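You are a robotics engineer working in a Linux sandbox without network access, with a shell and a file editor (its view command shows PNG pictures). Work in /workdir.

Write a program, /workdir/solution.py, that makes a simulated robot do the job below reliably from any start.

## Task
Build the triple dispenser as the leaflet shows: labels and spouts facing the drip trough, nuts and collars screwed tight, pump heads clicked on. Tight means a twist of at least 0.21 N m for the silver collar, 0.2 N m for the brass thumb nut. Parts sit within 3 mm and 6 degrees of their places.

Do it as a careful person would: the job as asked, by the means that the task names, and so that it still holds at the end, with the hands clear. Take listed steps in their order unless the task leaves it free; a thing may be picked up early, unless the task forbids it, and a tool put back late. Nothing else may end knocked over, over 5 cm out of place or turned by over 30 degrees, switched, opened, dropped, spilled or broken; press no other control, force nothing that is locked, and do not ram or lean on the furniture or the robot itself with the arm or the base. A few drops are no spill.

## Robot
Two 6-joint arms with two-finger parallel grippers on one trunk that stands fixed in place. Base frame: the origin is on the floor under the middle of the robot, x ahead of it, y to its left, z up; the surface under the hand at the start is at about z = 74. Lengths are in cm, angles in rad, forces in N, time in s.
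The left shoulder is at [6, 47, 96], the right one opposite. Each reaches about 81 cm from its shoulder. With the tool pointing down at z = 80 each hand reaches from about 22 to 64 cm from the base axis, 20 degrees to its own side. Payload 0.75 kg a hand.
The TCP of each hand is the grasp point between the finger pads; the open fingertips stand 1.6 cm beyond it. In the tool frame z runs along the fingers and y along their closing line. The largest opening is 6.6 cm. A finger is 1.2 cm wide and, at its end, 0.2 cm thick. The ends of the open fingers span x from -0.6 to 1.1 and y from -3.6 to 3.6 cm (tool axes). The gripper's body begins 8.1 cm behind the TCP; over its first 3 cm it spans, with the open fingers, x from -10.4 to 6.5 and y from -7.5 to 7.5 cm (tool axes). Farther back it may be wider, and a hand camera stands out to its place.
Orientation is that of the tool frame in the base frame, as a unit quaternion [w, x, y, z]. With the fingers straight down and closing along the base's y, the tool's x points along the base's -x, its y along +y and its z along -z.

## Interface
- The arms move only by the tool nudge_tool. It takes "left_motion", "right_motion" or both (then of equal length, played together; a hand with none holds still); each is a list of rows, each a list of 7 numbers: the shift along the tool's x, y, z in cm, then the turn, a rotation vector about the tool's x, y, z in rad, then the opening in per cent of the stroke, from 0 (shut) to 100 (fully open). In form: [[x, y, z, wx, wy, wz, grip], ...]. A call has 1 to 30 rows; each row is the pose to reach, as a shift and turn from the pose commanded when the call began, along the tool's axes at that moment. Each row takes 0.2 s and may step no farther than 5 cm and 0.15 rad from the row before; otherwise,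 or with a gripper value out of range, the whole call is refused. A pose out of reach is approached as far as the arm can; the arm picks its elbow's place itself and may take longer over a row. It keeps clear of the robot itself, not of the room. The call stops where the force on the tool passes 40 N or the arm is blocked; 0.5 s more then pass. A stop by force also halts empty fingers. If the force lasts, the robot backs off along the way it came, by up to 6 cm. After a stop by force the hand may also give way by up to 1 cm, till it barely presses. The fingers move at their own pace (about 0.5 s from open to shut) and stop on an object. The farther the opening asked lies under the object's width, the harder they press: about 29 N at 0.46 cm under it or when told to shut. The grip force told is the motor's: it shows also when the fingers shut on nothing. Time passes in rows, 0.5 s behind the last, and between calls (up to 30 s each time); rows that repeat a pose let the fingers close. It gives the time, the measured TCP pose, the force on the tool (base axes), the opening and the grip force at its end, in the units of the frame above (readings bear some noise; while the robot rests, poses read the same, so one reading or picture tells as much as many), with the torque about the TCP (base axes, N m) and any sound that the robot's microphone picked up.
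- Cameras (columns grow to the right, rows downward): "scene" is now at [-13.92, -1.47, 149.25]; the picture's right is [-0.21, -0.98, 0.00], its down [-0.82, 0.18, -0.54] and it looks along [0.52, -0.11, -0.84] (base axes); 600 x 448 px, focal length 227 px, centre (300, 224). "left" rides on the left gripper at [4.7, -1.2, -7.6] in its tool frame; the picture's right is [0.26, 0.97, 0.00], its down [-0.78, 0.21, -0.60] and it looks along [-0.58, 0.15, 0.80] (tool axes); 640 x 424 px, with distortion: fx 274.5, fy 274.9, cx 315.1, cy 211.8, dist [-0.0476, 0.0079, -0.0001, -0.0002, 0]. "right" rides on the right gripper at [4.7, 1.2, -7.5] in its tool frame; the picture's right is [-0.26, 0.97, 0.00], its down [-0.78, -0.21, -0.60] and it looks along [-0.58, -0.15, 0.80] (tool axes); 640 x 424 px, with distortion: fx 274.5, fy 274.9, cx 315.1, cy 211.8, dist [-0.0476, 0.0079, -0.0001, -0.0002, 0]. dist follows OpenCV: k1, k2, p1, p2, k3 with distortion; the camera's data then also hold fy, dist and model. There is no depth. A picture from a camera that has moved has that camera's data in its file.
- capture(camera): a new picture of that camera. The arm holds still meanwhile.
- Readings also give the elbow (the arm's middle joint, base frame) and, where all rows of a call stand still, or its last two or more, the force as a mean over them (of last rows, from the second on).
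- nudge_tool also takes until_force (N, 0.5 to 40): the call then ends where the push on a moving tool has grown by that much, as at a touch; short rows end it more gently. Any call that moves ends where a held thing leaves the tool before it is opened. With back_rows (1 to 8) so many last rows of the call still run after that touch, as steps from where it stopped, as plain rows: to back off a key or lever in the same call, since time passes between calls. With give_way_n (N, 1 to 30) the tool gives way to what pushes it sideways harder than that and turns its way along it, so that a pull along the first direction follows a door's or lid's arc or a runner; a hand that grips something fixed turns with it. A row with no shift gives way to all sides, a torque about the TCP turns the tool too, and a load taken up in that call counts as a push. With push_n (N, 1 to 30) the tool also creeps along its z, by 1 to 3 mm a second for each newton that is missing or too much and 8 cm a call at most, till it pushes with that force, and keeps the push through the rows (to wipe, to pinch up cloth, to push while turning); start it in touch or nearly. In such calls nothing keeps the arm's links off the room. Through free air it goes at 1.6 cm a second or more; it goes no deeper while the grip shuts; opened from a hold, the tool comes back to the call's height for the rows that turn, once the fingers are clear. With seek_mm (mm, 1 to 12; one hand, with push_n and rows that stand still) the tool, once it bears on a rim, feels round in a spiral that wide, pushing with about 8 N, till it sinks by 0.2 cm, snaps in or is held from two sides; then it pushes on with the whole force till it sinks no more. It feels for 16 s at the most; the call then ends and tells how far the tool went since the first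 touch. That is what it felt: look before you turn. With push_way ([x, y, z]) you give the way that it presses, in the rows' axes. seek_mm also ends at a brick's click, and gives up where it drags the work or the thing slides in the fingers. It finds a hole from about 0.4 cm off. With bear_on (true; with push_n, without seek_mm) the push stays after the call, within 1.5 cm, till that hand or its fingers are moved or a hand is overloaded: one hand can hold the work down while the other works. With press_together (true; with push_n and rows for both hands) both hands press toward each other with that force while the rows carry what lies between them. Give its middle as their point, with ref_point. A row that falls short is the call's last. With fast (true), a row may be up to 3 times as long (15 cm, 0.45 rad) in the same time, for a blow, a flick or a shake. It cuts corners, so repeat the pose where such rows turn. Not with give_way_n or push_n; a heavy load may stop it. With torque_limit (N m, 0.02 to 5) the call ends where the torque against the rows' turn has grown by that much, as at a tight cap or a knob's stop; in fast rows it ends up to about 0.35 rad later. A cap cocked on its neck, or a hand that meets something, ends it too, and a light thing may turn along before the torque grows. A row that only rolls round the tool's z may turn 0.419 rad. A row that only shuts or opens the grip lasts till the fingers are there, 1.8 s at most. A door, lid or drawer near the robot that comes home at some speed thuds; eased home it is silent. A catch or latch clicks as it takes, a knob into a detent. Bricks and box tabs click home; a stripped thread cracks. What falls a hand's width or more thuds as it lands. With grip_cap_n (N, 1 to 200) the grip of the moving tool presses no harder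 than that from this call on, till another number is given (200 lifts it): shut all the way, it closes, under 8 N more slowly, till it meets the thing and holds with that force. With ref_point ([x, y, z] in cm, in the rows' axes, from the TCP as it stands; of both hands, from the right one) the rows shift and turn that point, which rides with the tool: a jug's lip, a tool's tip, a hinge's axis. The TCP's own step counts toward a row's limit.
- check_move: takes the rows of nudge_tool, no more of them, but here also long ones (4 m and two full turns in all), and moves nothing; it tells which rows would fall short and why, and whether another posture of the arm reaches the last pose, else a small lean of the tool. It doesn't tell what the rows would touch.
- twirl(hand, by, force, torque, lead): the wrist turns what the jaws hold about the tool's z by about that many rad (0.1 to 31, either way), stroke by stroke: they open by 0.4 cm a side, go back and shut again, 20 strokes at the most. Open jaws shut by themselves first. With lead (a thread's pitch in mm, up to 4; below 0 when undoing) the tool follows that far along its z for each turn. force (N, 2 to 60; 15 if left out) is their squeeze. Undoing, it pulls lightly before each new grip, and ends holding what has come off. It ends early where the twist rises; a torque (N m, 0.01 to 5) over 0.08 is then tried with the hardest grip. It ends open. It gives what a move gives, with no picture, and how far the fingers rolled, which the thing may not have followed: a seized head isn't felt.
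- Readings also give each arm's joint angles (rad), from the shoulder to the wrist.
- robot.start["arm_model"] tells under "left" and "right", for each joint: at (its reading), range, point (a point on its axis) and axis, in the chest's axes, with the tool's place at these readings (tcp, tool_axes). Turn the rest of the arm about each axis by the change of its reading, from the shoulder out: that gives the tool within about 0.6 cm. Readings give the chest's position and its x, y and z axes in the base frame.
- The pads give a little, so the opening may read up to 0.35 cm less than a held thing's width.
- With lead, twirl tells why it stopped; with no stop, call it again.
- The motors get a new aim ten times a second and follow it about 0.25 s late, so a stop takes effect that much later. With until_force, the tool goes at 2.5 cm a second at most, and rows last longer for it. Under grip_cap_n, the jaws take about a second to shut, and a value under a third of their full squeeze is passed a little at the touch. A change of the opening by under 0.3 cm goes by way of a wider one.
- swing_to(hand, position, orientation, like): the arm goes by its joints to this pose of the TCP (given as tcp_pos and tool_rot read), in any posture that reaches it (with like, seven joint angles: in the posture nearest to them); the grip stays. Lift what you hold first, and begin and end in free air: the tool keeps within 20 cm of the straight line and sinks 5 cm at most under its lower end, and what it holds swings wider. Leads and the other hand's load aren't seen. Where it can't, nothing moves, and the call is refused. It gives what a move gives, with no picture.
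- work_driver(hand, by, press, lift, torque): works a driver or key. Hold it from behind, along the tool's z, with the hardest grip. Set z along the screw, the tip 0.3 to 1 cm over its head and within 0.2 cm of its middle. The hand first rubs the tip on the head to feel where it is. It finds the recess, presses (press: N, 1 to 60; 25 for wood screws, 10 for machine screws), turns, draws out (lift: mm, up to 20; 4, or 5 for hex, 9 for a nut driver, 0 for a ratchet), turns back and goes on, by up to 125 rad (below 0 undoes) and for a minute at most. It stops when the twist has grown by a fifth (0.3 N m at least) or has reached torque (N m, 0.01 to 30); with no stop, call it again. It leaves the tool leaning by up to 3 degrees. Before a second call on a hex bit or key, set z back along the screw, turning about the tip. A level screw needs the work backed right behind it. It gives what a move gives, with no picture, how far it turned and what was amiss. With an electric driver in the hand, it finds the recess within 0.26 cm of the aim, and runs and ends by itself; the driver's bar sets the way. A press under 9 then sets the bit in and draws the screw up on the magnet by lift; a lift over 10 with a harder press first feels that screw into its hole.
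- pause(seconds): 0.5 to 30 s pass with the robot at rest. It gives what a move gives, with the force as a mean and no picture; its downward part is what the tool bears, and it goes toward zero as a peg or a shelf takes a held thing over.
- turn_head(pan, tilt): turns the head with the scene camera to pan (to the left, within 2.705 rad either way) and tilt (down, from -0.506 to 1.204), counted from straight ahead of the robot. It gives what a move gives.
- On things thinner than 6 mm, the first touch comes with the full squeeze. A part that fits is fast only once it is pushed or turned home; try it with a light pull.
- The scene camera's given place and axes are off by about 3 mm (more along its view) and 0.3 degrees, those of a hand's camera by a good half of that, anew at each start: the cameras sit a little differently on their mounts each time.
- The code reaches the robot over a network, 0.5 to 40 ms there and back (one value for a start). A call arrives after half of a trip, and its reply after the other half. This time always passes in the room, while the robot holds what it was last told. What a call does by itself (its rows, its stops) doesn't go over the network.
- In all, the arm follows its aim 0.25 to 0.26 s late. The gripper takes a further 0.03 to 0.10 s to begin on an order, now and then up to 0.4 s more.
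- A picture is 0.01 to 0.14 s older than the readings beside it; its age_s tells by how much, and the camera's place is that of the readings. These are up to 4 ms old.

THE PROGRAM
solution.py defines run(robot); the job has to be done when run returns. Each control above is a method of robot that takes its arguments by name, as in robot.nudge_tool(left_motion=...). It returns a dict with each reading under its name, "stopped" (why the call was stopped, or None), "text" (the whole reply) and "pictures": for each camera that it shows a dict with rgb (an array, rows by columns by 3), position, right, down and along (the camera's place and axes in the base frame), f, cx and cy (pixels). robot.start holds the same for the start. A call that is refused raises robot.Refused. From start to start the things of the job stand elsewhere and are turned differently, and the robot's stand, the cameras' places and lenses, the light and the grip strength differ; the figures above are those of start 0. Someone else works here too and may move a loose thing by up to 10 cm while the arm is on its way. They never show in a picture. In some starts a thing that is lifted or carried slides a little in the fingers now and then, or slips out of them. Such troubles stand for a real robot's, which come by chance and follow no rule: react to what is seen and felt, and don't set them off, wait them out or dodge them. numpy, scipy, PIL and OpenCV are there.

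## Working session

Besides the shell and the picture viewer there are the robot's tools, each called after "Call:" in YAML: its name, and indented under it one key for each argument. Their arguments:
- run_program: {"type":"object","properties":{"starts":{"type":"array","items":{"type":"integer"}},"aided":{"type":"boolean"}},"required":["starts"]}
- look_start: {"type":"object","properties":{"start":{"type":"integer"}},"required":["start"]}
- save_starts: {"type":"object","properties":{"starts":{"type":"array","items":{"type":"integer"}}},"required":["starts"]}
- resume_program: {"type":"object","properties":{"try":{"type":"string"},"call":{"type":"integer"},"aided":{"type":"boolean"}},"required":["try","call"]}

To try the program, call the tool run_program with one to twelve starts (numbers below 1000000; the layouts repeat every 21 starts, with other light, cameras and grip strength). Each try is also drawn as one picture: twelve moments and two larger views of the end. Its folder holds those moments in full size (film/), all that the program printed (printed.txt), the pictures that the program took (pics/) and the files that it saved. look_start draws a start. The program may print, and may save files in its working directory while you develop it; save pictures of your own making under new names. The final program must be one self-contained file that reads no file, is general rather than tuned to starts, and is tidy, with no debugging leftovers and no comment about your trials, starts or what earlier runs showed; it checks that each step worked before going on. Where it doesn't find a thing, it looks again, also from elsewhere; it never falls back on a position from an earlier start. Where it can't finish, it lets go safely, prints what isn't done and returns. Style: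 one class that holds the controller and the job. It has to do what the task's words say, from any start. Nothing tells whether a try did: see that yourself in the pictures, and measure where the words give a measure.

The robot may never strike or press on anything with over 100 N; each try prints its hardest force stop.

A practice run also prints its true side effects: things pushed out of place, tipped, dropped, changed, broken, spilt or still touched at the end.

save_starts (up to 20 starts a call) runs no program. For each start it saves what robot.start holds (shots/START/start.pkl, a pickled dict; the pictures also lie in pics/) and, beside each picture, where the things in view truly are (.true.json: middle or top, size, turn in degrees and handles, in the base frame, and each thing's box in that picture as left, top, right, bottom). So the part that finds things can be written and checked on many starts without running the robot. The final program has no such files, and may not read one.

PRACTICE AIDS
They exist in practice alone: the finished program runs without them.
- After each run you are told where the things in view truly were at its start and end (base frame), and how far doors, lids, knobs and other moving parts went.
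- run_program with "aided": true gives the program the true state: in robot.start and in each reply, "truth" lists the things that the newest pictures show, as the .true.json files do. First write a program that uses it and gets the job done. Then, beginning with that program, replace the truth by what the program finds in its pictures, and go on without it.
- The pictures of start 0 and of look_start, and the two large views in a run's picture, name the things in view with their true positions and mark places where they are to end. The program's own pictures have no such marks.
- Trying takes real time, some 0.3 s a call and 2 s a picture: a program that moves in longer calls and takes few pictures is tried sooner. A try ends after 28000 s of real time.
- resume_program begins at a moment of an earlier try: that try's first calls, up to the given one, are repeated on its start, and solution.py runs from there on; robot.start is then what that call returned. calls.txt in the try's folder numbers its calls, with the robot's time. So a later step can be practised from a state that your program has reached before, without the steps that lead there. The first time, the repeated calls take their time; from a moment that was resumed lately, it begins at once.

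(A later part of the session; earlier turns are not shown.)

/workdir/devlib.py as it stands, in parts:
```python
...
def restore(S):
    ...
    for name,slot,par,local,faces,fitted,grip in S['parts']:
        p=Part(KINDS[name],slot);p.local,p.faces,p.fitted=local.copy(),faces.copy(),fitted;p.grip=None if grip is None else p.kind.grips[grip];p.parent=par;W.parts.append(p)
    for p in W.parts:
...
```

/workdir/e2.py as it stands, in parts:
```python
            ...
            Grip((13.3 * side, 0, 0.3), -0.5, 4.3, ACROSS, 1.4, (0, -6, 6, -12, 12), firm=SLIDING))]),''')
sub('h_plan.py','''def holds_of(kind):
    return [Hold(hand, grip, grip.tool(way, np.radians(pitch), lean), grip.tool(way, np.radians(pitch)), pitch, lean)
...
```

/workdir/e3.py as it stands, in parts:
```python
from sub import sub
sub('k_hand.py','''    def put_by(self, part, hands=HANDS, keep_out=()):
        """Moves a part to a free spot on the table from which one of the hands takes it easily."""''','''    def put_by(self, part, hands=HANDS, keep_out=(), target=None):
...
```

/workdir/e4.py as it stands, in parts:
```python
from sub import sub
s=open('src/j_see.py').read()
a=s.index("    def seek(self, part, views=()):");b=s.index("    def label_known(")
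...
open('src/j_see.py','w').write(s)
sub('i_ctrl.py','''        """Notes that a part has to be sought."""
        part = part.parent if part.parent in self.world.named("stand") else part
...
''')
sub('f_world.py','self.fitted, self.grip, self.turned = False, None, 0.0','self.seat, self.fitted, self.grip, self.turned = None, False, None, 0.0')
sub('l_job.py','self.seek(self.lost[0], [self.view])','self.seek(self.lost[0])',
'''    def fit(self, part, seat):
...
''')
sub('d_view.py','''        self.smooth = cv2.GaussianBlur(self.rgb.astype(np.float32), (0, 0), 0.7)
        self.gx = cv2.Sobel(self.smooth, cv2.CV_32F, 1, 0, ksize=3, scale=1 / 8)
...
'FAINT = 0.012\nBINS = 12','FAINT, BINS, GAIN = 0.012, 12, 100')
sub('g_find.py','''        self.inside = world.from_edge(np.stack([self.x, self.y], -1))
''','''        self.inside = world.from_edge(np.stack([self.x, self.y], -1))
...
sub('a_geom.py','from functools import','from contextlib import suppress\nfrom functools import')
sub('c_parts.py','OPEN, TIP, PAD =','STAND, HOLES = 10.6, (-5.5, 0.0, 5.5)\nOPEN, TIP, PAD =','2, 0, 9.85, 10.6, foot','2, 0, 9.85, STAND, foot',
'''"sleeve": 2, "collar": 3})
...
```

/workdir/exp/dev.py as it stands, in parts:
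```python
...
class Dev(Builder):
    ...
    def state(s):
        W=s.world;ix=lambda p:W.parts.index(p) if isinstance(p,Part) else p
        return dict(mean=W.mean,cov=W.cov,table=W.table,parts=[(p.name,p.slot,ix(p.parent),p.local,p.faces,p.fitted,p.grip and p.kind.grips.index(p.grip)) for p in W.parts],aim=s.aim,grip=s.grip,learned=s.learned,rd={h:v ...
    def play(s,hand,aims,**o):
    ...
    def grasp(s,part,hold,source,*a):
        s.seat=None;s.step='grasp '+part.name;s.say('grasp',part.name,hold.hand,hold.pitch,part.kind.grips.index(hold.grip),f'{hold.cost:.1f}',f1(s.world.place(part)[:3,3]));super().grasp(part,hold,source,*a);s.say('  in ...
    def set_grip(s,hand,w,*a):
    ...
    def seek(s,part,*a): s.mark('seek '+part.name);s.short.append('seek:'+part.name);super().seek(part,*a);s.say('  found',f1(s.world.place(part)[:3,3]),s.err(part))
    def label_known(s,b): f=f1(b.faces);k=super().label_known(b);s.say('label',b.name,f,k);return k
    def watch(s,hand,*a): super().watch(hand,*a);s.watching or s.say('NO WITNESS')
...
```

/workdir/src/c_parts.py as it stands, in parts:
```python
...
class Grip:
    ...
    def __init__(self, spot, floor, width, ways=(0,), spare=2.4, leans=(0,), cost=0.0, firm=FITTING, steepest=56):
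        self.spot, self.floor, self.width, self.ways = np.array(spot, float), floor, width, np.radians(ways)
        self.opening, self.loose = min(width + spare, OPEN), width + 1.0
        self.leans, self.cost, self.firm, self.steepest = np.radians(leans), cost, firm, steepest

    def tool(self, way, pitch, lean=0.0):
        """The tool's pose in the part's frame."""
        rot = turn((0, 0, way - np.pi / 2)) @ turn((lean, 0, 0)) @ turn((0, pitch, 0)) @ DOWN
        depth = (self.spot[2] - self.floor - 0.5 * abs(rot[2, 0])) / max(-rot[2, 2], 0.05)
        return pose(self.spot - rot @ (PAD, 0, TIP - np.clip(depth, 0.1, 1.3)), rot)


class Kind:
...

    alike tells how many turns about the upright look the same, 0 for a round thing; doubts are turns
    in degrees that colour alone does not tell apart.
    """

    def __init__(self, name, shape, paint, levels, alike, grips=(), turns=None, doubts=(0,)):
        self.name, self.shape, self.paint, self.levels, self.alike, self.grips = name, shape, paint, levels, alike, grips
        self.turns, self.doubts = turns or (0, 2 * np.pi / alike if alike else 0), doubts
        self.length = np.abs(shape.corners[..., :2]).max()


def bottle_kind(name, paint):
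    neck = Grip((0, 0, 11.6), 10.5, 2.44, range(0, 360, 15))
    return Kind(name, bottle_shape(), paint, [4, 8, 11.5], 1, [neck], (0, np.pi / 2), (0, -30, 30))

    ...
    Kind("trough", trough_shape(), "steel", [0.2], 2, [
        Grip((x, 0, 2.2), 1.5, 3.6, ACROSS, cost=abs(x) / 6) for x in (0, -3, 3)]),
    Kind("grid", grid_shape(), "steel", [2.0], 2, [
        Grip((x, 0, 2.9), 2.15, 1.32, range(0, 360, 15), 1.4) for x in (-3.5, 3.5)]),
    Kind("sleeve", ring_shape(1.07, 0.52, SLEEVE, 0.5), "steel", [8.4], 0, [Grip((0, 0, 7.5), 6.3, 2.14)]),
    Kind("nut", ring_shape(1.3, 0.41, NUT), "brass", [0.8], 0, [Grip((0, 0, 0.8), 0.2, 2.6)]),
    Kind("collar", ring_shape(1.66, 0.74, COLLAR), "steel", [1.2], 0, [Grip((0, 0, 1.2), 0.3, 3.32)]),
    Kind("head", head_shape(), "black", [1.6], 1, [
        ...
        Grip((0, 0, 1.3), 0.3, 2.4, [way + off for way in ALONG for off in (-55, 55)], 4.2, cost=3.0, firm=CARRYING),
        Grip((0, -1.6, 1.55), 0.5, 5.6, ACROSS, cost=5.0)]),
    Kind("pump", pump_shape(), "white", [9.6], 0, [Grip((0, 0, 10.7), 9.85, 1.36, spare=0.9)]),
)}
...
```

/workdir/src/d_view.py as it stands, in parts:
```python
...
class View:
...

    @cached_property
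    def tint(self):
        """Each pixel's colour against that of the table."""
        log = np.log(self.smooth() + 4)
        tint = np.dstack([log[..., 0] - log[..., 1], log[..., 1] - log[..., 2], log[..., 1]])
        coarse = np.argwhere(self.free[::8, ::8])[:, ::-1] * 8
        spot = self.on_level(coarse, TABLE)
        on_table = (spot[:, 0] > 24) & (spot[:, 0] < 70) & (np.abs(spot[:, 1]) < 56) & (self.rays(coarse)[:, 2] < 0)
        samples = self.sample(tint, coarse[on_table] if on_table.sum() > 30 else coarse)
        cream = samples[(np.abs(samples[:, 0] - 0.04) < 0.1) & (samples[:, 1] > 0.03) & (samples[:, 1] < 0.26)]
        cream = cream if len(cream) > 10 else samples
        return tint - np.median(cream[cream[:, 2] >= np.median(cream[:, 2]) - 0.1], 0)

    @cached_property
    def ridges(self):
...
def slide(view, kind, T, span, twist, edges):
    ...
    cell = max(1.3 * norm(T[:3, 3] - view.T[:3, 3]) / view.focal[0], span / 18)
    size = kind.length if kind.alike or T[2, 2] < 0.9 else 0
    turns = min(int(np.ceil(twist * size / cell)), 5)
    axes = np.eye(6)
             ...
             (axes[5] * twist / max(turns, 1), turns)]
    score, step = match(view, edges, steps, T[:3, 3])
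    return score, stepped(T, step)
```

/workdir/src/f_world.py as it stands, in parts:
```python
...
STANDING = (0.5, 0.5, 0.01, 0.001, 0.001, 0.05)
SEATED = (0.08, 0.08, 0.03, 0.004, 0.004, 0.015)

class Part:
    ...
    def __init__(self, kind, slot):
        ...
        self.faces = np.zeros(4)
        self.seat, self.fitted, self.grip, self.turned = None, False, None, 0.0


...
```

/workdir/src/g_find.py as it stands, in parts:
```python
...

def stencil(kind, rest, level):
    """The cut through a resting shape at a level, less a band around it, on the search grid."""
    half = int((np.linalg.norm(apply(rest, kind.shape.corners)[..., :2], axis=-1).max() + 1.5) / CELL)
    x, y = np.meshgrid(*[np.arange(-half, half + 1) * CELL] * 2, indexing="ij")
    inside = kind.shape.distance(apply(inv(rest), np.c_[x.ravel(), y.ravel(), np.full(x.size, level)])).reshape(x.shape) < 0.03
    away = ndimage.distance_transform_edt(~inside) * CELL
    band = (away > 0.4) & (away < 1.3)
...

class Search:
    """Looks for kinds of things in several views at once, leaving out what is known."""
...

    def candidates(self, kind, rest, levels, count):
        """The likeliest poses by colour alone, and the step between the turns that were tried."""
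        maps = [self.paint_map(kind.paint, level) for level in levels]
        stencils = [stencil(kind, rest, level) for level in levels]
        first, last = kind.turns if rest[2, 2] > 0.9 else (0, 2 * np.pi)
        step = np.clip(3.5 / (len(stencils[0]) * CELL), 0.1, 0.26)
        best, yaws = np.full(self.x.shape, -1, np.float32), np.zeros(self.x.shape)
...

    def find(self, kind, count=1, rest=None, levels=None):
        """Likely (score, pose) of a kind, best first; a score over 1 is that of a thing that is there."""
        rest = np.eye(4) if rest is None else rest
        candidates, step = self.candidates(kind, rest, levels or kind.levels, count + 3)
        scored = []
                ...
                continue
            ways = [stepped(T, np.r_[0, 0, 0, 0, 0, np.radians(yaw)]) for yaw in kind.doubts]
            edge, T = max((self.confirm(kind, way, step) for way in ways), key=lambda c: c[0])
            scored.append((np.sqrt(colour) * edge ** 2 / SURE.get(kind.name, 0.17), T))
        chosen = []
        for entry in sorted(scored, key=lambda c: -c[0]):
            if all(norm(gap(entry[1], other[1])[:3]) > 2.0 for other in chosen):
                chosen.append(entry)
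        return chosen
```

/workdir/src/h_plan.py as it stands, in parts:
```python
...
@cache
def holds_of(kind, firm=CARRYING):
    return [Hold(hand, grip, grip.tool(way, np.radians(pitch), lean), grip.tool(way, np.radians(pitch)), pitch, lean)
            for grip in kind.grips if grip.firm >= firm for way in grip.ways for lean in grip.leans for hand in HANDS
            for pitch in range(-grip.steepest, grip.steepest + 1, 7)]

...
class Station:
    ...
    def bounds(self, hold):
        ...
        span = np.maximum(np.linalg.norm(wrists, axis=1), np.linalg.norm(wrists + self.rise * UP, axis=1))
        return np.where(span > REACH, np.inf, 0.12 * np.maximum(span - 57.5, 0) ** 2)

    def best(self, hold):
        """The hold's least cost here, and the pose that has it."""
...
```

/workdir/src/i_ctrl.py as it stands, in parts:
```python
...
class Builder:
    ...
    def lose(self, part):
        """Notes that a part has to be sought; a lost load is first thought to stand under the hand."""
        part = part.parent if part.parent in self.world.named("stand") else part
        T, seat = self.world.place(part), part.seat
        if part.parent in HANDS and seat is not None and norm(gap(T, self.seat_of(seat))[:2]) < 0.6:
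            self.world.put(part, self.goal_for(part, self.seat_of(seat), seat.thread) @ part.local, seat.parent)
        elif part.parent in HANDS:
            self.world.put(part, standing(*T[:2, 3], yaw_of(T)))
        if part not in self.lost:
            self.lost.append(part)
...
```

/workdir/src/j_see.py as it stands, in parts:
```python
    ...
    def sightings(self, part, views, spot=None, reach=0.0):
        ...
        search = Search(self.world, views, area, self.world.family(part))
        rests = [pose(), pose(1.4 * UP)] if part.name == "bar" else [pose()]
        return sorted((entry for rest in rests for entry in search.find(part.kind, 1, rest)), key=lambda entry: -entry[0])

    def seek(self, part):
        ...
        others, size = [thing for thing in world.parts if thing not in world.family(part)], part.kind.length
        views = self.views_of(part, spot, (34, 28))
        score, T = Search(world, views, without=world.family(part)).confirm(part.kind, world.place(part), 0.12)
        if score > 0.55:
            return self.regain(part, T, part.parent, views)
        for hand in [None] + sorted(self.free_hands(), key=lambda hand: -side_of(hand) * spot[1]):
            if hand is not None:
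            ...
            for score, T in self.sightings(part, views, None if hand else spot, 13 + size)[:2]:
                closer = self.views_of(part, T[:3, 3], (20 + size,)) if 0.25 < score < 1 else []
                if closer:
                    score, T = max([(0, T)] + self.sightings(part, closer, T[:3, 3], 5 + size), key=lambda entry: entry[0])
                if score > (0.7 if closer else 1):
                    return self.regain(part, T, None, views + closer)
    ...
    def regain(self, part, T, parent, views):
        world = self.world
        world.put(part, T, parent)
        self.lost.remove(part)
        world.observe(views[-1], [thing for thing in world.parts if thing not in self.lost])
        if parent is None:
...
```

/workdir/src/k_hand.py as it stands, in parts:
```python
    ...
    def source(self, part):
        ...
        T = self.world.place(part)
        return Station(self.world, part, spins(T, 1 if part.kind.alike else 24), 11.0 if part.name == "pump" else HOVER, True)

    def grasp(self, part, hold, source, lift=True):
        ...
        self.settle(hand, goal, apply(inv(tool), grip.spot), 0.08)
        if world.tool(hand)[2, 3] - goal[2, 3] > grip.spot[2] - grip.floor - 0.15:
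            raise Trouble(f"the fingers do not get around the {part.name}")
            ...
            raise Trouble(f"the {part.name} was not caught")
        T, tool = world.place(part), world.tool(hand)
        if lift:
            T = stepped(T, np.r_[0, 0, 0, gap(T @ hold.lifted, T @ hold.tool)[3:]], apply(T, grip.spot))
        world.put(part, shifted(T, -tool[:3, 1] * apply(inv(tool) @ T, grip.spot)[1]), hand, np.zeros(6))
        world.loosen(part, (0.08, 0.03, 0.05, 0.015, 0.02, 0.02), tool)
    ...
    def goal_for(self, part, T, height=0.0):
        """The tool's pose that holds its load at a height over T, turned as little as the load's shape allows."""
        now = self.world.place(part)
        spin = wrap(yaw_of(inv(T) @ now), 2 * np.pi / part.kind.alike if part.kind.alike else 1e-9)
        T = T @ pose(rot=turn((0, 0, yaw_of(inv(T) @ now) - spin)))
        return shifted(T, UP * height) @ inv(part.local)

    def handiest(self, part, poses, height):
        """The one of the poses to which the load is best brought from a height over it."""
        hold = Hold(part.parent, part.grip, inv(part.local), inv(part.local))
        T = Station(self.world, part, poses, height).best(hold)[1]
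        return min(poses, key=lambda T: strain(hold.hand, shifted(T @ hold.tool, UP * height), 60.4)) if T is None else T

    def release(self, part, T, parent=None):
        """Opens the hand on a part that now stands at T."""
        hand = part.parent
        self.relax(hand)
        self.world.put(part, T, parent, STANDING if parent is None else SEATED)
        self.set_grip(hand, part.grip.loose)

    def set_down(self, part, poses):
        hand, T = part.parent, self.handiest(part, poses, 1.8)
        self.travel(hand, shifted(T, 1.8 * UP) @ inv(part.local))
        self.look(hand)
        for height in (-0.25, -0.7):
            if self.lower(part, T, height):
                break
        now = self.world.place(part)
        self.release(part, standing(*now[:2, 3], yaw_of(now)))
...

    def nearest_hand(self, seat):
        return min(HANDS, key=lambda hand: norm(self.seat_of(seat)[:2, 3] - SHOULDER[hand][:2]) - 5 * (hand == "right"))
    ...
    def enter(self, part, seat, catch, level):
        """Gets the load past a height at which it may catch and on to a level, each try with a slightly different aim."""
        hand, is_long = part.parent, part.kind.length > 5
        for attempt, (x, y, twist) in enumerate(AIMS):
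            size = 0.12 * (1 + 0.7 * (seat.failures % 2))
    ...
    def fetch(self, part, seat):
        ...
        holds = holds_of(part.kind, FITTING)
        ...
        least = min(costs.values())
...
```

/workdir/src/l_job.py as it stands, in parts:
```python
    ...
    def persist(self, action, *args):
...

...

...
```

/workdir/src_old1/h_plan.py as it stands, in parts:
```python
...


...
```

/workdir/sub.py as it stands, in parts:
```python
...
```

View /workdir/v/a.png

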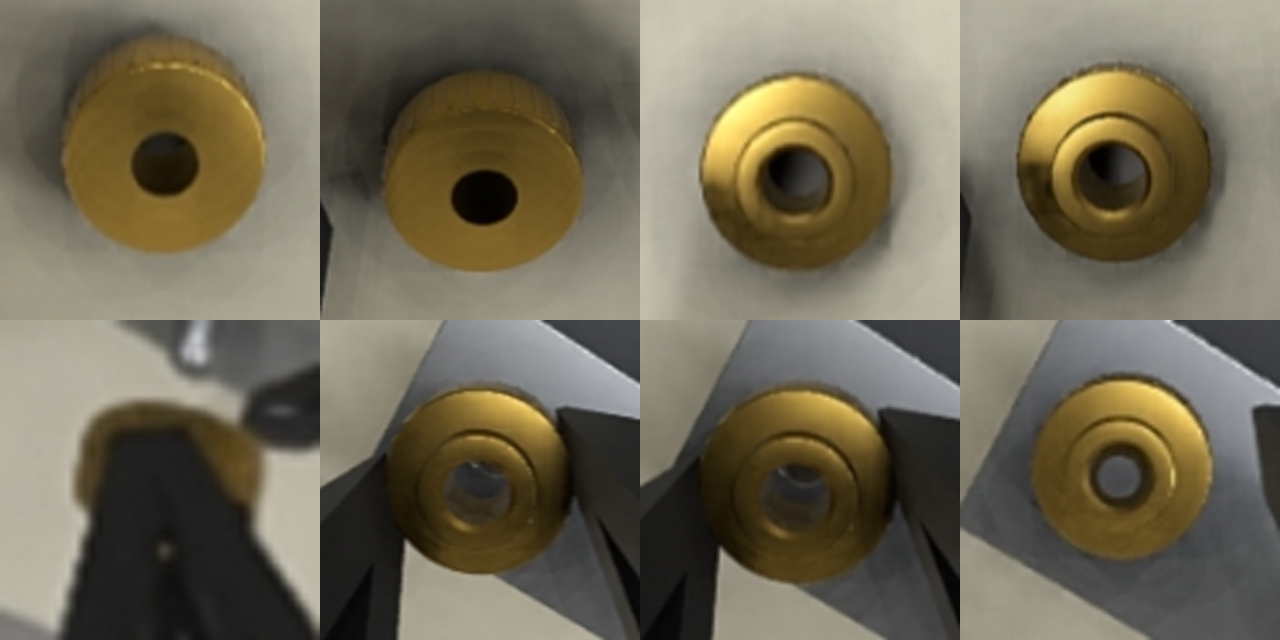

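```bash
cd /workdir; rm -rf src_019; cp -r src src_019; cat > e5.py <<'E'
from sub import sub
sub('b_shape.py','''    @cached_property
    def box(self):
        corners = self.corners.reshape(-1, 3)
        return corners.min(0) - 0.1, corners.max(0) + 0.1
''','''    @cached_property
    def box(self):
        corners = self.corners.reshape(-1, 3)
        return corners.min(0) - 0.1, corners.max(0) + 0.1

    @cached_property
    def middle(self):
        return UP * self.solids[:, 6].max() / 2

    def tilted(self, tilt):
        """The pose at which the shape, turned by a rotation vector in degrees, touches the level 0 under its middle."""
        rot = turn(np.radians(tilt))
        return pose(-np.r_[rot[:2] @ self.middle, (self.corners @ rot[2]).min()], rot)
''')
sub('c_parts.py','''        self.spot, self.floor, self.width, self.ways = np.array(spot, float), floor, width, np.radians(ways)
        self.opening, self.loose = min(width + spare, OPEN), width + 1.0
        self.leans, self.cost, self.firm, self.steepest = np.radians(leans), cost, firm, steepest

    def tool(self, way, pitch, lean=0.0):
        """The tool's pose in the part's frame."""
        rot = turn((0, 0, way - np.pi / 2)) @ turn((lean, 0, 0)) @ turn((0, pitch, 0)) @ DOWN
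        depth = (self.spot[2] - self.floor - 0.5 * abs(rot[2, 0])) / max(-rot[2, 2], 0.05)
        return pose(self.spot - rot @ (PAD, 0, TIP - np.clip(depth, 0.1, 1.3)), rot)
''','''        self.spot, self.room, self.width, self.ways = np.array(spot, float), spot[2] - floor, width, np.radians(ways)
        self.opening, self.loose, self.rest = min(width + spare, OPEN), width + 1.0, pose()
        self.leans, self.cost, self.firm, self.steepest = np.radians(leans), cost, firm, steepest

    def tool(self, way, pitch, lean=0.0):
        """The tool's pose in the part's frame."""
        rot = turn((0, 0, way - np.pi / 2)) @ turn((lean, 0, 0)) @ turn((0, pitch, 0)) @ DOWN
        depth = (self.room - 0.5 * abs(rot[2, 0])) / max(-rot[2, 2], 0.05)
        return inv(self.rest) @ pose(apply(self.rest, self.spot) - rot @ (PAD, 0, TIP - np.clip(depth, 0.1, 1.3)), rot)


class Fall(Grip):
    """How a fallen part lies, tilted by some degrees about an axis, and the grip for it.

    onward are the tilts at which it may be let go, room is how far the fingertips reach below the spot.
    """

    def __init__(self, tilt, onward, spot, room, width, ways=(0, 180), axis=(1, 0, 0), spare=2.4):
        super().__init__(spot, spot[2] - room, width, ways, spare, firm=CARRYING)
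        self.tilt, self.onward, self.axis = tilt, onward, np.array(axis, float)
''','''    in degrees that colour alone does not tell apart.
    """

    def __init__(self, name, shape, paint, levels, alike, grips=(), turns=None, doubts=(0,)):
        self.name, self.shape, self.paint, self.levels, self.alike, self.grips = name, shape, paint, levels, alike, grips
        self.turns, self.doubts = turns or (0, 2 * np.pi / alike if alike else 0), doubts
        self.length = np.abs(shape.corners[..., :2]).max()
''','''    in degrees that colour alone does not tell apart; falls are the ways in which it may lie after a drop.
    """

    def __init__(self, name, shape, paint, levels, alike, grips=(), turns=None, doubts=(0,), falls=()):
        self.name, self.shape, self.paint, self.levels, self.alike, self.grips = name, shape, paint, levels, alike, grips
        self.turns, self.doubts, self.falls = turns or (0, 2 * np.pi / alike if alike else 0), doubts, falls
        self.length = np.abs(shape.corners[..., :2]).max()
        for fall in falls:
            fall.rest = shape.tilted(fall.axis * fall.tilt)

    def fall_of(self, T):
        """How a thing of this kind lies at the pose T; None if it stands."""
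        return max(self.falls, key=lambda fall: fall.rest[2, :3] @ T[2, :3], default=None) if T[2, 2] < 0.9 else None
''','''[neck], (0, np.pi / 2), (0, -30, 30))''','''[neck], (0, np.pi / 2), (0, -30, 30),
                [Fall(90, (0,), (0, 0, 6.3), 1.2, 5.2)])''',
'''        Grip((x, 0, 2.2), 1.5, 3.6, ACROSS, cost=abs(x) / 6) for x in (0, -3, 3)]),''',
'''        Grip((x, 0, 2.2), 1.5, 3.6, ACROSS, cost=abs(x) / 6) for x in (0, -3, 3)], falls=[
        Fall(90, (35, 45), (0, 1.5, 1.28), 0.9, 2.55, ACROSS), Fall(180, (120, 125), (0, 0, 0.4), 0.6, 3.6, ACROSS)]),''',
'''range(0, 360, 15), 1.4) for x in (-3.5, 3.5)]),''',
'''range(0, 360, 15), 1.4) for x in (-3.5, 3.5)], falls=[
        Fall(90, (0, 15), (3.5, 0, 2.9), 0.65, 1.32), Fall(119, (20, 30), (3.5, 0, 2.9), 0.65, 1.32),
        Fall(180, (135,), (0, 0, 1.95), 0.5, 2.8, ACROSS)]),''',
'''[Grip((0, 0, 7.5), 6.3, 2.14)]),''','''[Grip((0, 0, 7.5), 6.3, 2.14)],
         falls=[Fall(90, (0,), (0, 0, 5.8), 0.95, 2.14)]),''',
'''[Grip((0, 0, 0.8), 0.2, 2.6)]),''','''[Grip((0, 0, 0.8), 0.2, 2.6)],
         falls=[Fall(90, (0, 15), (0, 0, 0.8), 0.65, 2.6), Fall(180, (90,), (0, 0, 0.7), 0.55, 2.6)]),''',
'''[Grip((0, 0, 1.2), 0.3, 3.32)]),''','''[Grip((0, 0, 1.2), 0.3, 3.32)],
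         falls=[Fall(90, (0, 15), (0, 0, 1.0), 0.8, 3.32), Fall(180, (90,), (0, 0, 0.9), 0.75, 3.32)]),''',
'''        Grip((0, -1.6, 1.55), 0.5, 5.6, ACROSS, cost=5.0)]),''','''        Grip((0, -1.6, 1.55), 0.5, 5.6, ACROSS, cost=5.0)], falls=[
        Fall(90, (0, 15), (0, -1.6, 1.55), 0.75, 5.6, ACROSS, (0, side, 0)) for side in (-1, 1)] + [
        Fall(180, (90,), (0, -1.6, 1.45), 0.5, 5.6, ACROSS, (0, 1, 0))]),''',
'''9.85, 1.36, spare=0.9)]),''','''9.85, 1.36, spare=0.9)],
         falls=[Fall(84, (), (0, 0, 10.6), 0.7, 1.36, spare=1.4)]),''')
sub('d_view.py','''    size = kind.length if kind.alike or T[2, 2] < 0.9 else 0
''','''    size = max(kind.length, kind.shape.middle[2]) if abs(T[2, 2]) < 0.9 else kind.length * (kind.alike > 0)
''','''    score, step = match(view, edges, steps, T[:3, 3])
    return score, stepped(T, step)''','''    pivot = apply(T, kind.shape.middle)
    score, step = match(view, edges, steps, pivot)
    return score, stepped(T, step, pivot)''')
sub('f_world.py','''SEATED = (''','''FALLEN = (0.5, 0.5, 0.08, 0.05, 0.05, 0.08)
SEATED = (''','''        self.seat, self.fitted, self.grip, self.turned = None, False, None, 0.0
''','''        self.origin = self.seat = self.grip = None
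        self.fitted, self.dropped, self.turned = False, False, 0.0
''')
sub('g_find.py','''def stencil(kind, rest, level):
    """The cut through a resting shape at a level, less a band around it, on the search grid."""''','''def stencil(kind, rest, levels):
    """The cuts through a resting shape at some levels, less a band around them, on the search grid."""''',
'''    inside = kind.shape.distance(apply(inv(rest), np.c_[x.ravel(), y.ravel(), np.full(x.size, level)])).reshape(x.shape) < 0.03
''','''    cuts = [kind.shape.distance(apply(inv(rest), np.c_[x.ravel(), y.ravel(), np.full(x.size, level)])) for level in levels]
    inside = np.min(cuts, 0).reshape(x.shape) < 0.03
''','''    def candidates(self, kind, rest, levels, count):
        """The likeliest poses by colour alone, and the step between the turns that were tried."""
        maps = [self.paint_map(kind.paint, level) for level in levels]
        stencils = [stencil(kind, rest, level) for level in levels]
        first, last = kind.turns if rest[2, 2] > 0.9 else (0, 2 * np.pi)
''','''    def candidates(self, kind, rest, count):
        """The likeliest poses by colour alone, and the step between the turns that were tried."""
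        if rest[2, 2] > 0.9:
            levels, stencils = kind.levels, [stencil(kind, rest, [level]) for level in kind.levels]
        else:
            levels, stencils = apply(rest, kind.shape.middle)[2:], [stencil(kind, rest, np.arange(0.1, 5, 0.2))]
        maps = [self.paint_map(kind.paint, level) for level in levels]
        first, last = kind.turns if abs(rest[2, 2]) > 0.9 else (0, 2 * np.pi)
''','''    def find(self, kind, count=1, rest=None, levels=None):''','''    def find(self, kind, count=1, rest=None):''',
'''self.candidates(kind, rest, levels or kind.levels, count + 3)''','''self.candidates(kind, rest, count + 3)''',
'''            ways = [stepped(T, np.r_[0, 0, 0, 0, 0, np.radians(yaw)]) for yaw in kind.doubts]
''','''            doubts = kind.doubts if abs(rest[2, 2]) > 0.9 else (0, 180)
            ways = [stepped(T, np.r_[0, 0, 0, 0, 0, np.radians(yaw)], apply(T, kind.shape.middle)) for yaw in doubts]
''')
sub('h_plan.py','''def holds_of(kind, firm=CARRYING):
    return [Hold(hand, grip, grip.tool(way, np.radians(pitch), lean), grip.tool(way, np.radians(pitch)), pitch, lean)
            for grip in kind.grips if grip.firm >= firm''','''def holds_of(kind, firm=CARRYING, fall=None):
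    return [Hold(hand, grip, grip.tool(way, np.radians(pitch), lean), grip.tool(way, np.radians(pitch)), pitch, lean)
            for grip in ([fall] if fall else kind.grips) if grip.firm >= firm''',
''' for way in grip.ways for lean in grip.leans for hand in HANDS
            for pitch in range(''','''
            for way in grip.ways for lean in grip.leans for hand in HANDS for pitch in range(''',
'''        return np.where(span > REACH, np.inf, 0.12 * np.maximum(span - 57.5, 0) ** 2)

    def best''','''        level = self.poses[:, 2, :3] @ self.tool(hold)[:3, 2] > -0.45
        return np.where((span > REACH) | level, np.inf, 0.12 * np.maximum(span - 57.5, 0) ** 2)

    def best''')
sub('i_ctrl.py','''        """Notes that a part has to be sought; a lost load is first thought to stand under the hand."""
        part = part.parent if part.parent in self.world.named("stand") else part
        T, seat = self.world.place(part), part.seat
        if part.parent in HANDS and seat is not None and norm(gap(T, self.seat_of(seat))[:2]) < 0.6:
            self.world.put(part, self.goal_for(part, self.seat_of(seat), seat.thread) @ part.local, seat.parent)
        elif part.parent in HANDS:
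            self.world.put(part, standing(*T[:2, 3], yaw_of(T)))
''','''        """Notes that a part has to be sought; a lost load is first thought to be under the hand."""
        world = self.world
        part = part.parent if part.parent in world.named("stand") else part
        T, seat = world.place(part), part.seat
        if part.parent in HANDS:
            part.dropped = True
            if seat is not None and norm(gap(T, self.seat_of(seat))[:2]) < 0.6:
                world.put(part, self.goal_for(part, self.seat_of(seat), seat.thread) @ part.local, seat.parent)
            elif norm(gap(T, part.origin[0])[:2]) < 1.0:
                world.put(part, *part.origin)
            else:
                world.put(part, standing(*apply(T, part.shape.middle)[:2], yaw_of(T)))
''')
sub('j_see.py','''        rests = [pose(), pose(1.4 * UP)] if part.name == "bar" else [pose()]
        return sorted((entry for rest in rests for entry in search.find(part.kind, 1, rest)), key=lambda entry: -entry[0])
''','''        rests = [pose()] * (part.name != "pump") + [pose(1.4 * UP)] * (part.name == "bar") + [fall.rest for fall in part.kind.falls]
        return apart([entry for rest in rests for entry in search.find(part.kind, 1, rest)], part.shape.middle)
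''','''        views = self.views_of(part, spot, (34, 28))
        score, T = Search(world, views, without=world.family(part)).confirm(part.kind, world.place(part), 0.12)
        if score > 0.55:
            return self.regain(part, T, part.parent, views)
''','''        views = self.views_of(part, spot, (34, 28))
        score, T = Search(world, views, without=world.family(part)).confirm(part.kind, world.place(part), 0.12)
        if score > 0.55 and (part.parent is not None or not part.dropped):
            return self.regain(part, T, part.parent, views)
''','''                closer = self.views_of(part, T[:3, 3], (20 + size,)) if 0.25 < score < 1 else []
                if closer:
                    score, T = max([(0, T)] + self.sightings(part, closer, T[:3, 3], 5 + size), key=lambda entry: entry[0])
''','''                there, plain = apply(T, part.shape.middle), score > 1 and T[2, 2] > 0.9 and not part.dropped
                closer = self.views_of(part, there, (15 + size, 15 + size)) if score > 0.25 and not plain else []
                if closer:
                    score, T = (self.sightings(part, closer, there, 5 + size) + [(0, T)])[0]
''',''', part.kind.length
        views = self''',''', max(part.kind.length, part.shape.middle[2])
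        views = self''','''        world.put(part, T, parent)
        self.lost.remove(part)
''','''        world.put(part, T, parent, FALLEN if part.kind.fall_of(T) else STANDING)
        self.lost.remove(part)
        part.dropped = False
''')
sub('g_find.py','''        chosen = []
        for entry in sorted(scored, key=lambda c: -c[0]):
            if all(norm(gap(entry[1], other[1])[:3]) > 2.0 for other in chosen):
                chosen.append(entry)
        return chosen''','''        return apart(scored, kind.shape.middle)''','''class Search:''','''def apart(scored, middle):
    """Of (score, pose) of a thing with a middle, the best for each place, best first."""
    chosen = []
    for entry in sorted(scored, key=lambda c: -c[0]):
        if all(norm((apply(entry[1], middle) - apply(other[1], middle))[:2]) > 2.0 for other in chosen):
            chosen.append(entry)
    return chosen


class Search:''')
sub('k_hand.py','''        return Station(self.world, part, spins(T, 1 if part.kind.alike else 24), 11.0 if part.name == "pump" else HOVER, True)
''','''        poses = spins(T, 24 if part.kind.alike == 0 and abs(T[2, 2]) > 0.9 else 1)
        return Station(self.world, part, poses, 11.0 if part.name == "pump" and part.parent else HOVER, True)
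''','''> grip.spot[2] - grip.floor - 0.15:''','''> grip.room - 0.15:''',
'''        T, tool = world.place(part), world.tool(hand)
        if lift:
''','''        T, tool = world.place(part), world.tool(hand)
        part.origin = T, part.parent
        if lift:
''','''        now = self.world.place(part)
        self.release(part, standing(*now[:2, 3], yaw_of(now)))
        self.rise(hand)
''','''        now = self.world.place(part)
        self.release(part, standing(*apply(now, part.shape.middle)[:2], yaw_of(now)))
        if T[2, 2] < 0.99:
            self.follow(hand, [self.world.tool(hand) @ pose(-2.5 * UP)], 0.3, False)
        self.rise(hand)

    def right(self, part):
        """Tips a fallen part toward upright and lets go; if it lies awkwardly, it is first laid down handier."""
        world, source, fall = self.world, self.source(part), part.kind.fall_of(self.world.place(part))
        holds = [hold for hold in holds_of(part.kind, CARRYING, fall) if hold.hand in self.free_hands()]
        if part.name == "pump" and part.seat is not None:
            hold = best_hold(holds, [source, self.target(part, part.seat)])[1]
            if hold is not None:
                return self.grasp(part, hold, source)
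        spots = roomy_spots(world, part)
        for tilt in fall.onward + (fall.tilt,):
            poses = [spot @ part.shape.tilted(fall.axis * tilt) for spot in spots]
            station = Station(world, part, [T for T in poses if tilt < fall.tilt or T[0, 2] < -0.8 or T[2, 2] < -0.9])
            hold = best_hold(holds, [source, station])[1] if len(station.poses) else None
            if hold is not None:
                self.grasp(part, hold, source)
                self.set_down(part, [station.best(hold)[1]])
                part.dropped = True
                return self.lose(part)
        raise Trouble(f"the fallen {part.name} is out of reach")
''','''        target = Station(self.world, part, spins(self.seat_of(seat), part.kind.alike or 24), seat.catches[0] + 1.2)
''','''        target = self.target(part, seat)
''','''    def nearest_hand(''','''    def target(self, part, seat):
        """The station at which a part is fitted."""
        return Station(self.world, part, spins(self.seat_of(seat), part.kind.alike or 24), seat.catches[0] + 1.2)

    def nearest_hand(''')
open('src/h_plan.py','a').write('''

def roomy_spots(world, part):
    """Poses, at all turns, on a few free spots with much room that lie near a part and are easily reached."""
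    def cost(entry):
        T, left = entry
        return 0.05 * norm(gap(world.place(part), T)[:2]) + 0.12 * abs(T[0, 3] - 45) + 0.04 * abs(abs(T[1, 3]) - 28) - min(left, 6)

    chosen = []
    for T, _ in sorted(free_spots(world, part), key=cost):
        if len(chosen) < 8 and all(norm(gap(T, other) * (1, 1, 0, 0, 0, 8)) > 6 for other in chosen):
            chosen.append(T)
    return [T for spot in chosen for T in spins(spot, 2 if part.kind.alike == 2 else 12)]
''')
sub('l_job.py','''                while self.lost:
                    self.seek(self.lost[0])
                return action(*args)
''','''                self.mend()
                return action(*args)
''','''    def recover(self''','''    def mend(self):
        """Finds lost parts again and stands up those that have fallen over."""
        world = self.world
        for _ in range(7):
            while self.lost:
                self.seek(self.lost[0])
            fallen = [part for part in world.parts if part.parent is None and part.kind.fall_of(world.place(part))]
            if not fallen:
                return
            self.right(fallen[0])
        raise Trouble(f"the {fallen[0].name} does not stay upright")

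    def recover(self''','''            spots = sorted(free_spots(world, part), key=lambda spot: norm(gap(world.place(part), spot[0])[:2]) - 3 * min(spot[1], 4))
            self.set_down(part, [T for spot, _ in spots[:12] for T in spins(spot, 2 if part.kind.alike == 2 else 12)])
''','''            self.set_down(part, roomy_spots(world, part))
''')
sub('exp/dev.py','p.grip and p.kind.grips.index(p.grip)','p.grip and [*p.kind.grips,*p.kind.falls].index(p.grip)','part.kind.grips.index(hold.grip)','[*part.kind.grips,*part.kind.falls].index(hold.grip)',
"    def label_known(","""    def right(s,part): s.mark('right '+part.name);s.short.append('right:'+part.name);super().right(part)
    def sightings(s,part,*a):
        r=super().sightings(part,*a);s.say(f'  #{s.k} sightings',*[f'{c:.2f}@{f1(apply(T,part.shape.middle)[:2])}t{np.degrees(np.arccos(np.clip(T[2,2],-1,1))):.0f}' for c,T in r[:3]]);return r
    def label_known(""")
E
python3 e5.py; sed -i 's/p.kind.grips\[grip\]/[*p.kind.grips,*p.kind.falls][grip]/' devlib.py; grep -n "floor" src/*.py; cat dry.py; cat exp/p5.py | head -30
```

```text
src/c_parts.py:98:    def __init__(self, spot, floor, width, ways=(0,), spare=2.4, leans=(0,), cost=0.0, firm=FITTING, steepest=56):
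src/c_parts.py:99:        self.spot, self.room, self.width, self.ways = np.array(spot, float), spot[2] - floor, width, np.radians(ways)
import os;os.environ['OMP_NUM_THREADS']=os.environ['OPENBLAS_NUM_THREADS']='1'
from t8 import *
import time,traceback
class Dry(Builder):
    """kinematic dry run of the planner"""
    def __init__(s,n):
        s.world=W=World();s.aim={};s.grip={h:100. for h in HANDS};s.learned={h:np.zeros((2,6)) for h in HANDS};s.out=[];s.rows=s.looks=0;s.adrift=set();s.ways={h:np.zeros(6) for h in HANDS};s.lost=[];s.snapped=False;s.watching=None
        for h in HANDS: s.jump(h,parked(h))
        tr={}
        for f in glob.glob(f'shots/{n}/pics/*.true.json'):
            d=json.load(open(f));d=d if isinstance(d,list) else d.get('things',d)
            for t in d: tr[(t['name'],tuple(np.round(t['centre'],0)))]=t
        ws=sorted(f for k in range(n,400,21) for f in glob.glob(f'runs/*_start{k}/world.pkl'))
        seen=pickle.load(open(ws[-1],'rb')) if ws else []
        its=items_of(list(tr.values()));W.table=np.array([[22,-62],[22,62],[100,62],[100,-62.]])
        for k,T,_ in seen:
            if k=='table': W.table=T
            elif k=='leaflet' or k in('nut','collar','head','sleeve') and not any(norm(gap(T,X)[:2])<2 for _,X in its) and sum(a==k for a,_ in its)<STOCK[k!='nut'][k]: its.append((k,T))
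        P=[T for k,T in its if k=='pump'];mid=np.mean([T[:3,3] for T in P],0);st=W.add(KINDS['stand'],standing(*mid[:2],yaw_of(P[0])))
        for k,T in its:
            if k not in('pump','leaflet'): T[2,3]=TABLE+1.4*(k=='bar')
            p=W.add(KINDS[k],T,st if k=='pump' else None);p.faces[0]=3
            if k=='bar': W.add(KINDS['rest'],shifted(T,-1.4*UP))
        s.rack=W.named('rack')[0]
    def jump(s,h,T,w=None):
        r=Reading.__new__(Reading);r.pose=T;r.force=np.zeros(3);r.joints=joints_for(h,T);r.width=s.grip[h]*OPEN/100 or (s.want if w is None else w);s.world.note(h,r);s.aim[h]=T
    def drive(s,h,targets,learn=True,**o): s.jump(h,tool_at(h,targets[-1]));s.rows+=len(targets)+3;return dict(stopped=None)
    def play(s,h,aims,**o): s.jump(h,s.world.readings[h].pose);s.rows+=6
    def look(s,h,part=None): s.rows+=1;s.looks+=1;return True
    def anchor(s,h): pass
    def roll(s,h,to,pace=.41,**o):
        q=s.joints(h).copy();s.rows+=abs(to-q[5])/pace+3;q[5]=to
        if pace>.1 or 1: s.jump(h,tool_at(h,q))
        return 'torque' if o and s.height(*s.sc)<.01 else ''
    def lower(s,part,T,height,*a): return super().lower(part,T,max(height,s.floor),*a) or height<s.floor
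    def click(s,*a): s.want=.6;s.snapped=True;super().click(*a)
    def insert(s,part,seat): s.floor=seat.thread;super().insert(part,seat)
    def screw(s,part,seat): s.sc=part,seat;s.want=part.kind.grips[0].width;super().screw(part,seat)
    def watch(s,h,*a):
        super().watch(h,*a)
        if not s.watching: s.out.append('NOWIT')
    def park(s,h): s.out.append('P');super().park(h)
    def grasp(s,part,hold,source,*a):
        s.floor=0;s.want=hold.grip.width;s.out.append(f'{part.name[:4]}:{hold.hand[0]}{hold.pitch}'+'^'*(not np.allclose(hold.tool,hold.lifted)));super().grasp(part,hold,source,*a)
    def set_down(s,part,poses): super().set_down(part,poses);s.out[-1]+='>'+str(s.world.place(part)[:2,3].round().astype(int).tolist()).replace(' ','')
    def recover(s,t): raise t
if __name__=='__main__':
    for n in map(int,sys.argv[1:]):
        b=Dry(n);t=time.process_time()
        try: b.assemble()
        except Trouble as e: b.out.append('!!! '+str(e))
        print(n,*b.out,f'| {b.rows*.2:.0f}s looks {b.looks} cpu {time.process_time()-t:.0f}',flush=True)
import pickle,time
def run(robot):
    b=Builder(robot);out=[]
    for h in HANDS:
        b.anchor(h);b.follow(h,[parked(h)],3.6)
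    b.follow('right',[pitched(36,-25,100)],3.6);b.anchor('right')
    back=inv(b.aim['right']);t=time.time()
    for y in (-62,-54,-46,-38,-30,-24,-18,-12,-6,0,8):
        for z in (76,82,90):
            for yaw in (0,90,180,-90) if z<90 else (0,180):
                xs=np.arange(36,14,-1.0)
                Ts=[pitched(x,y,z,0,np.radians(yaw+.01)) for x in xs]
                rows=[[*map(float,gap(np.eye(4),back@T)),60.] for T in Ts]
                try: r=robot.check_move(right_motion=rows);txt=r['text']
                except robot.Refused as e: txt='REF '+str(e)
                out.append((y,z,yaw,txt))
    pickle.dump(out,open('probe.pkl','wb'));print(time.time()-t,list(r.keys())[:8]);print(out[60][3][:900])
```

```bash
cd /workdir; python3 - <<'E'
from sub import sub
sub('i_ctrl.py','part.dropped = True','part.dropped = bool(part.kind.falls)')
E
cat > t61.py <<'E'
from dry import *
rng=np.random.default_rng(0)
class D2(Dry):
    def set_down(s,part,poses): s.tilt=np.degrees(np.arccos(np.clip(poses[0][2,2],-1,1)));T=poses[0]@inv(part.local);s.rel=np.degrees(np.arccos(-T[2,2]));Builder.set_down(s,part,poses)
for name in sys.argv[1:]:
    for fall in KINDS[name].falls:
        res=[];t=time.process_time()
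        for n in (0,5,11,7):
            for rep in range(3):
                b=D2(n);W=b.world;p=W.named(name)[0];b.tilt=b.rel=-1
                room=Room(W,None,[p])
                while 1:
                    T=standing(rng.uniform(25,62),rng.uniform(-45,45),rng.uniform(0,7))@fall.rest
                    if room.distance(apply(T,p.shape.skin),table=False).min()>1: break
                W.put(p,T)
                if name=='pump':
                    W.put(b.rack,b.rack_home());bt=W.named('shampoo')[0];W.put(bt,W.place(b.rack)@pose((0,ROW,POCKET)),b.rack);p.seat=Seat(bt,(0,0,BOTTLE-FLANGE),[FLANGE,2.55])
                try: b.right(p);res.append(f'{b.out[-1].split(":")[-1]}/{b.rel:.0f}>{b.tilt:.0f}')
                except Trouble as e: res.append(f'FAIL({str(e)[-12:]} {T[0,3]:.0f},{T[1,3]:.0f})')
        print(name,fall.tilt,*res,f'cpu {(time.process_time()-t)/12:.1f}',flush=True)
E
(python3 t61.py shampoo sleeve nut collar > v/o1.txt 2>&1 &  python3 t61.py head trough grid pump > v/o2.txt 2>&1; wait); cat v/o1.txt v/o2.txt
```

```text
shampoo 90 FAIL(out of reach 25,34) l0/0>90 l0/0>90 l28/62>0 l0/0>90 r28/62>0 FAIL(out of reach 25,26) l28/62>0 r0/0>90 r28/62>0 r28/62>0 l7/7>90 cpu 0.7
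sleeve 90 l35/35>90 l28/62>0 r14/14>90 FAIL(out of reach 54,29) l0/0>90 l28/62>0 r28/62>0 r28/62>0 FAIL(out of reach 35,30) r0/0>90 l14/14>90 r7/7>90 cpu 0.6
nut 90 l28/47>15 l7/7>90 l35/55>0 l0/0>90 l21/54>15 l14/14>90 r35/55>0 r35/55>0 l35/55>0 l0/0>90 r21/54>15 r28/47>15 cpu 0.9
nut 180 l35/120>90 FAIL( no free way 57,36) l35/56>90 FAIL(out of reach 28,5) l35/107>90 FAIL( no free way 38,7) l0/0>180 FAIL(out of reach 41,31) r35/60>90 FAIL( no free way 61,36) FAIL( no free way 49,-23) FAIL( no free way 41,25) cpu 1.6
collar 90 l21/54>15 r0/0>90 l21/54>15 l0/0>90 r0/0>90 r28/47>15 l35/55>0 r35/55>0 l7/7>90 l14/14>90 r21/54>15 FAIL(out of reach 39,38) cpu 1.1
collar 180 l35/125>90 r42/50>90 l42/110>90 FAIL( no free way 57,35) r35/56>90 r35/60>90 r35/56>90 l35/90>90 r35/56>90 r35/114>90 FAIL( no free way 57,35) l35/56>90 cpu 1.6
head 90 l7/7>90 l0/0>90 l35/55>0 FAIL(out of reach 61,16) FAIL(out of reach 44,35) l7/7>90 r42/48>0 r14/61>15 r0/0>90 FAIL(out of reach 30,12) l35/55>0 l28/47>15 cpu 0.7
head 90 l14/61>15 l14/61>15 l7/7>90 l35/55>0 l42/42>90 l0/0>90 l0/0>90 r35/55>0 FAIL(out of reach 41,30) FAIL(out of reach 61,-11) l14/14>90 FAIL(out of reach 55,-7) cpu 0.9
head 180 FAIL(out of reach 25,-12) l0/0>180 l0/0>180 l0/0>180 r0/0>180 FAIL(out of reach 32,16) r35/55>90 FAIL(out of reach 28,-39) r0/0>180 l7/7>180 l35/55>90 FAIL(out of reach 56,-11) cpu 0.7
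trough 90 l14/56>35 l21/58>35 FAIL(out of reach 44,29) l0/55>35 r0/55>35 l14/56>35 l0/55>35 r0/55>35 r0/55>35 l0/55>35 r0/55>35 l0/55>35 cpu 1.5
trough 180 l0/60>120 l7/60>120 l0/60>120 l7/60>120 r0/60>120 FAIL(out of reach 25,20) l0/60>120 l0/60>120 r0/60>120 r0/60>120 r0/60>120 FAIL(out of reach 48,-28) cpu 1.4
grid 90 l35/40>15 l14/61>15 l14/61>15 FAIL(out of reach 25,13) l28/62>0 l14/14>90 r21/54>15 r14/61>15 r28/62>0 r28/62>0 r28/62>0 r28/62>0 cpu 1.8
grid 119 l0/0>119 l7/7>119 FAIL(out of reach 31,-36) l0/0>119 l0/0>119 l0/0>119 r7/7>119 FAIL(out of reach 27,-31) r28/61>30 FAIL(out of reach 24,34) l0/0>119 r49/50>20 cpu 0.8
grid 180 l0/45>135 FAIL(out of reach 46,43) r0/45>135 l28/51>135 l0/45>135 l0/45>135 r7/45>135 r0/45>135 r0/45>135 r0/45>135 l0/45>135 FAIL(out of reach 55,-37) cpu 0.8
pump 84 l21/-1>-1 l21/-1>-1 l21/-1>-1 l21/-1>-1 r0/0>84 FAIL(out of reach 32,-17) r21/-1>-1 FAIL(out of reach 39,-26) r21/-1>-1 l21/-1>-1 l0/0>84 r21/-1>-1 cpu 0.2
```

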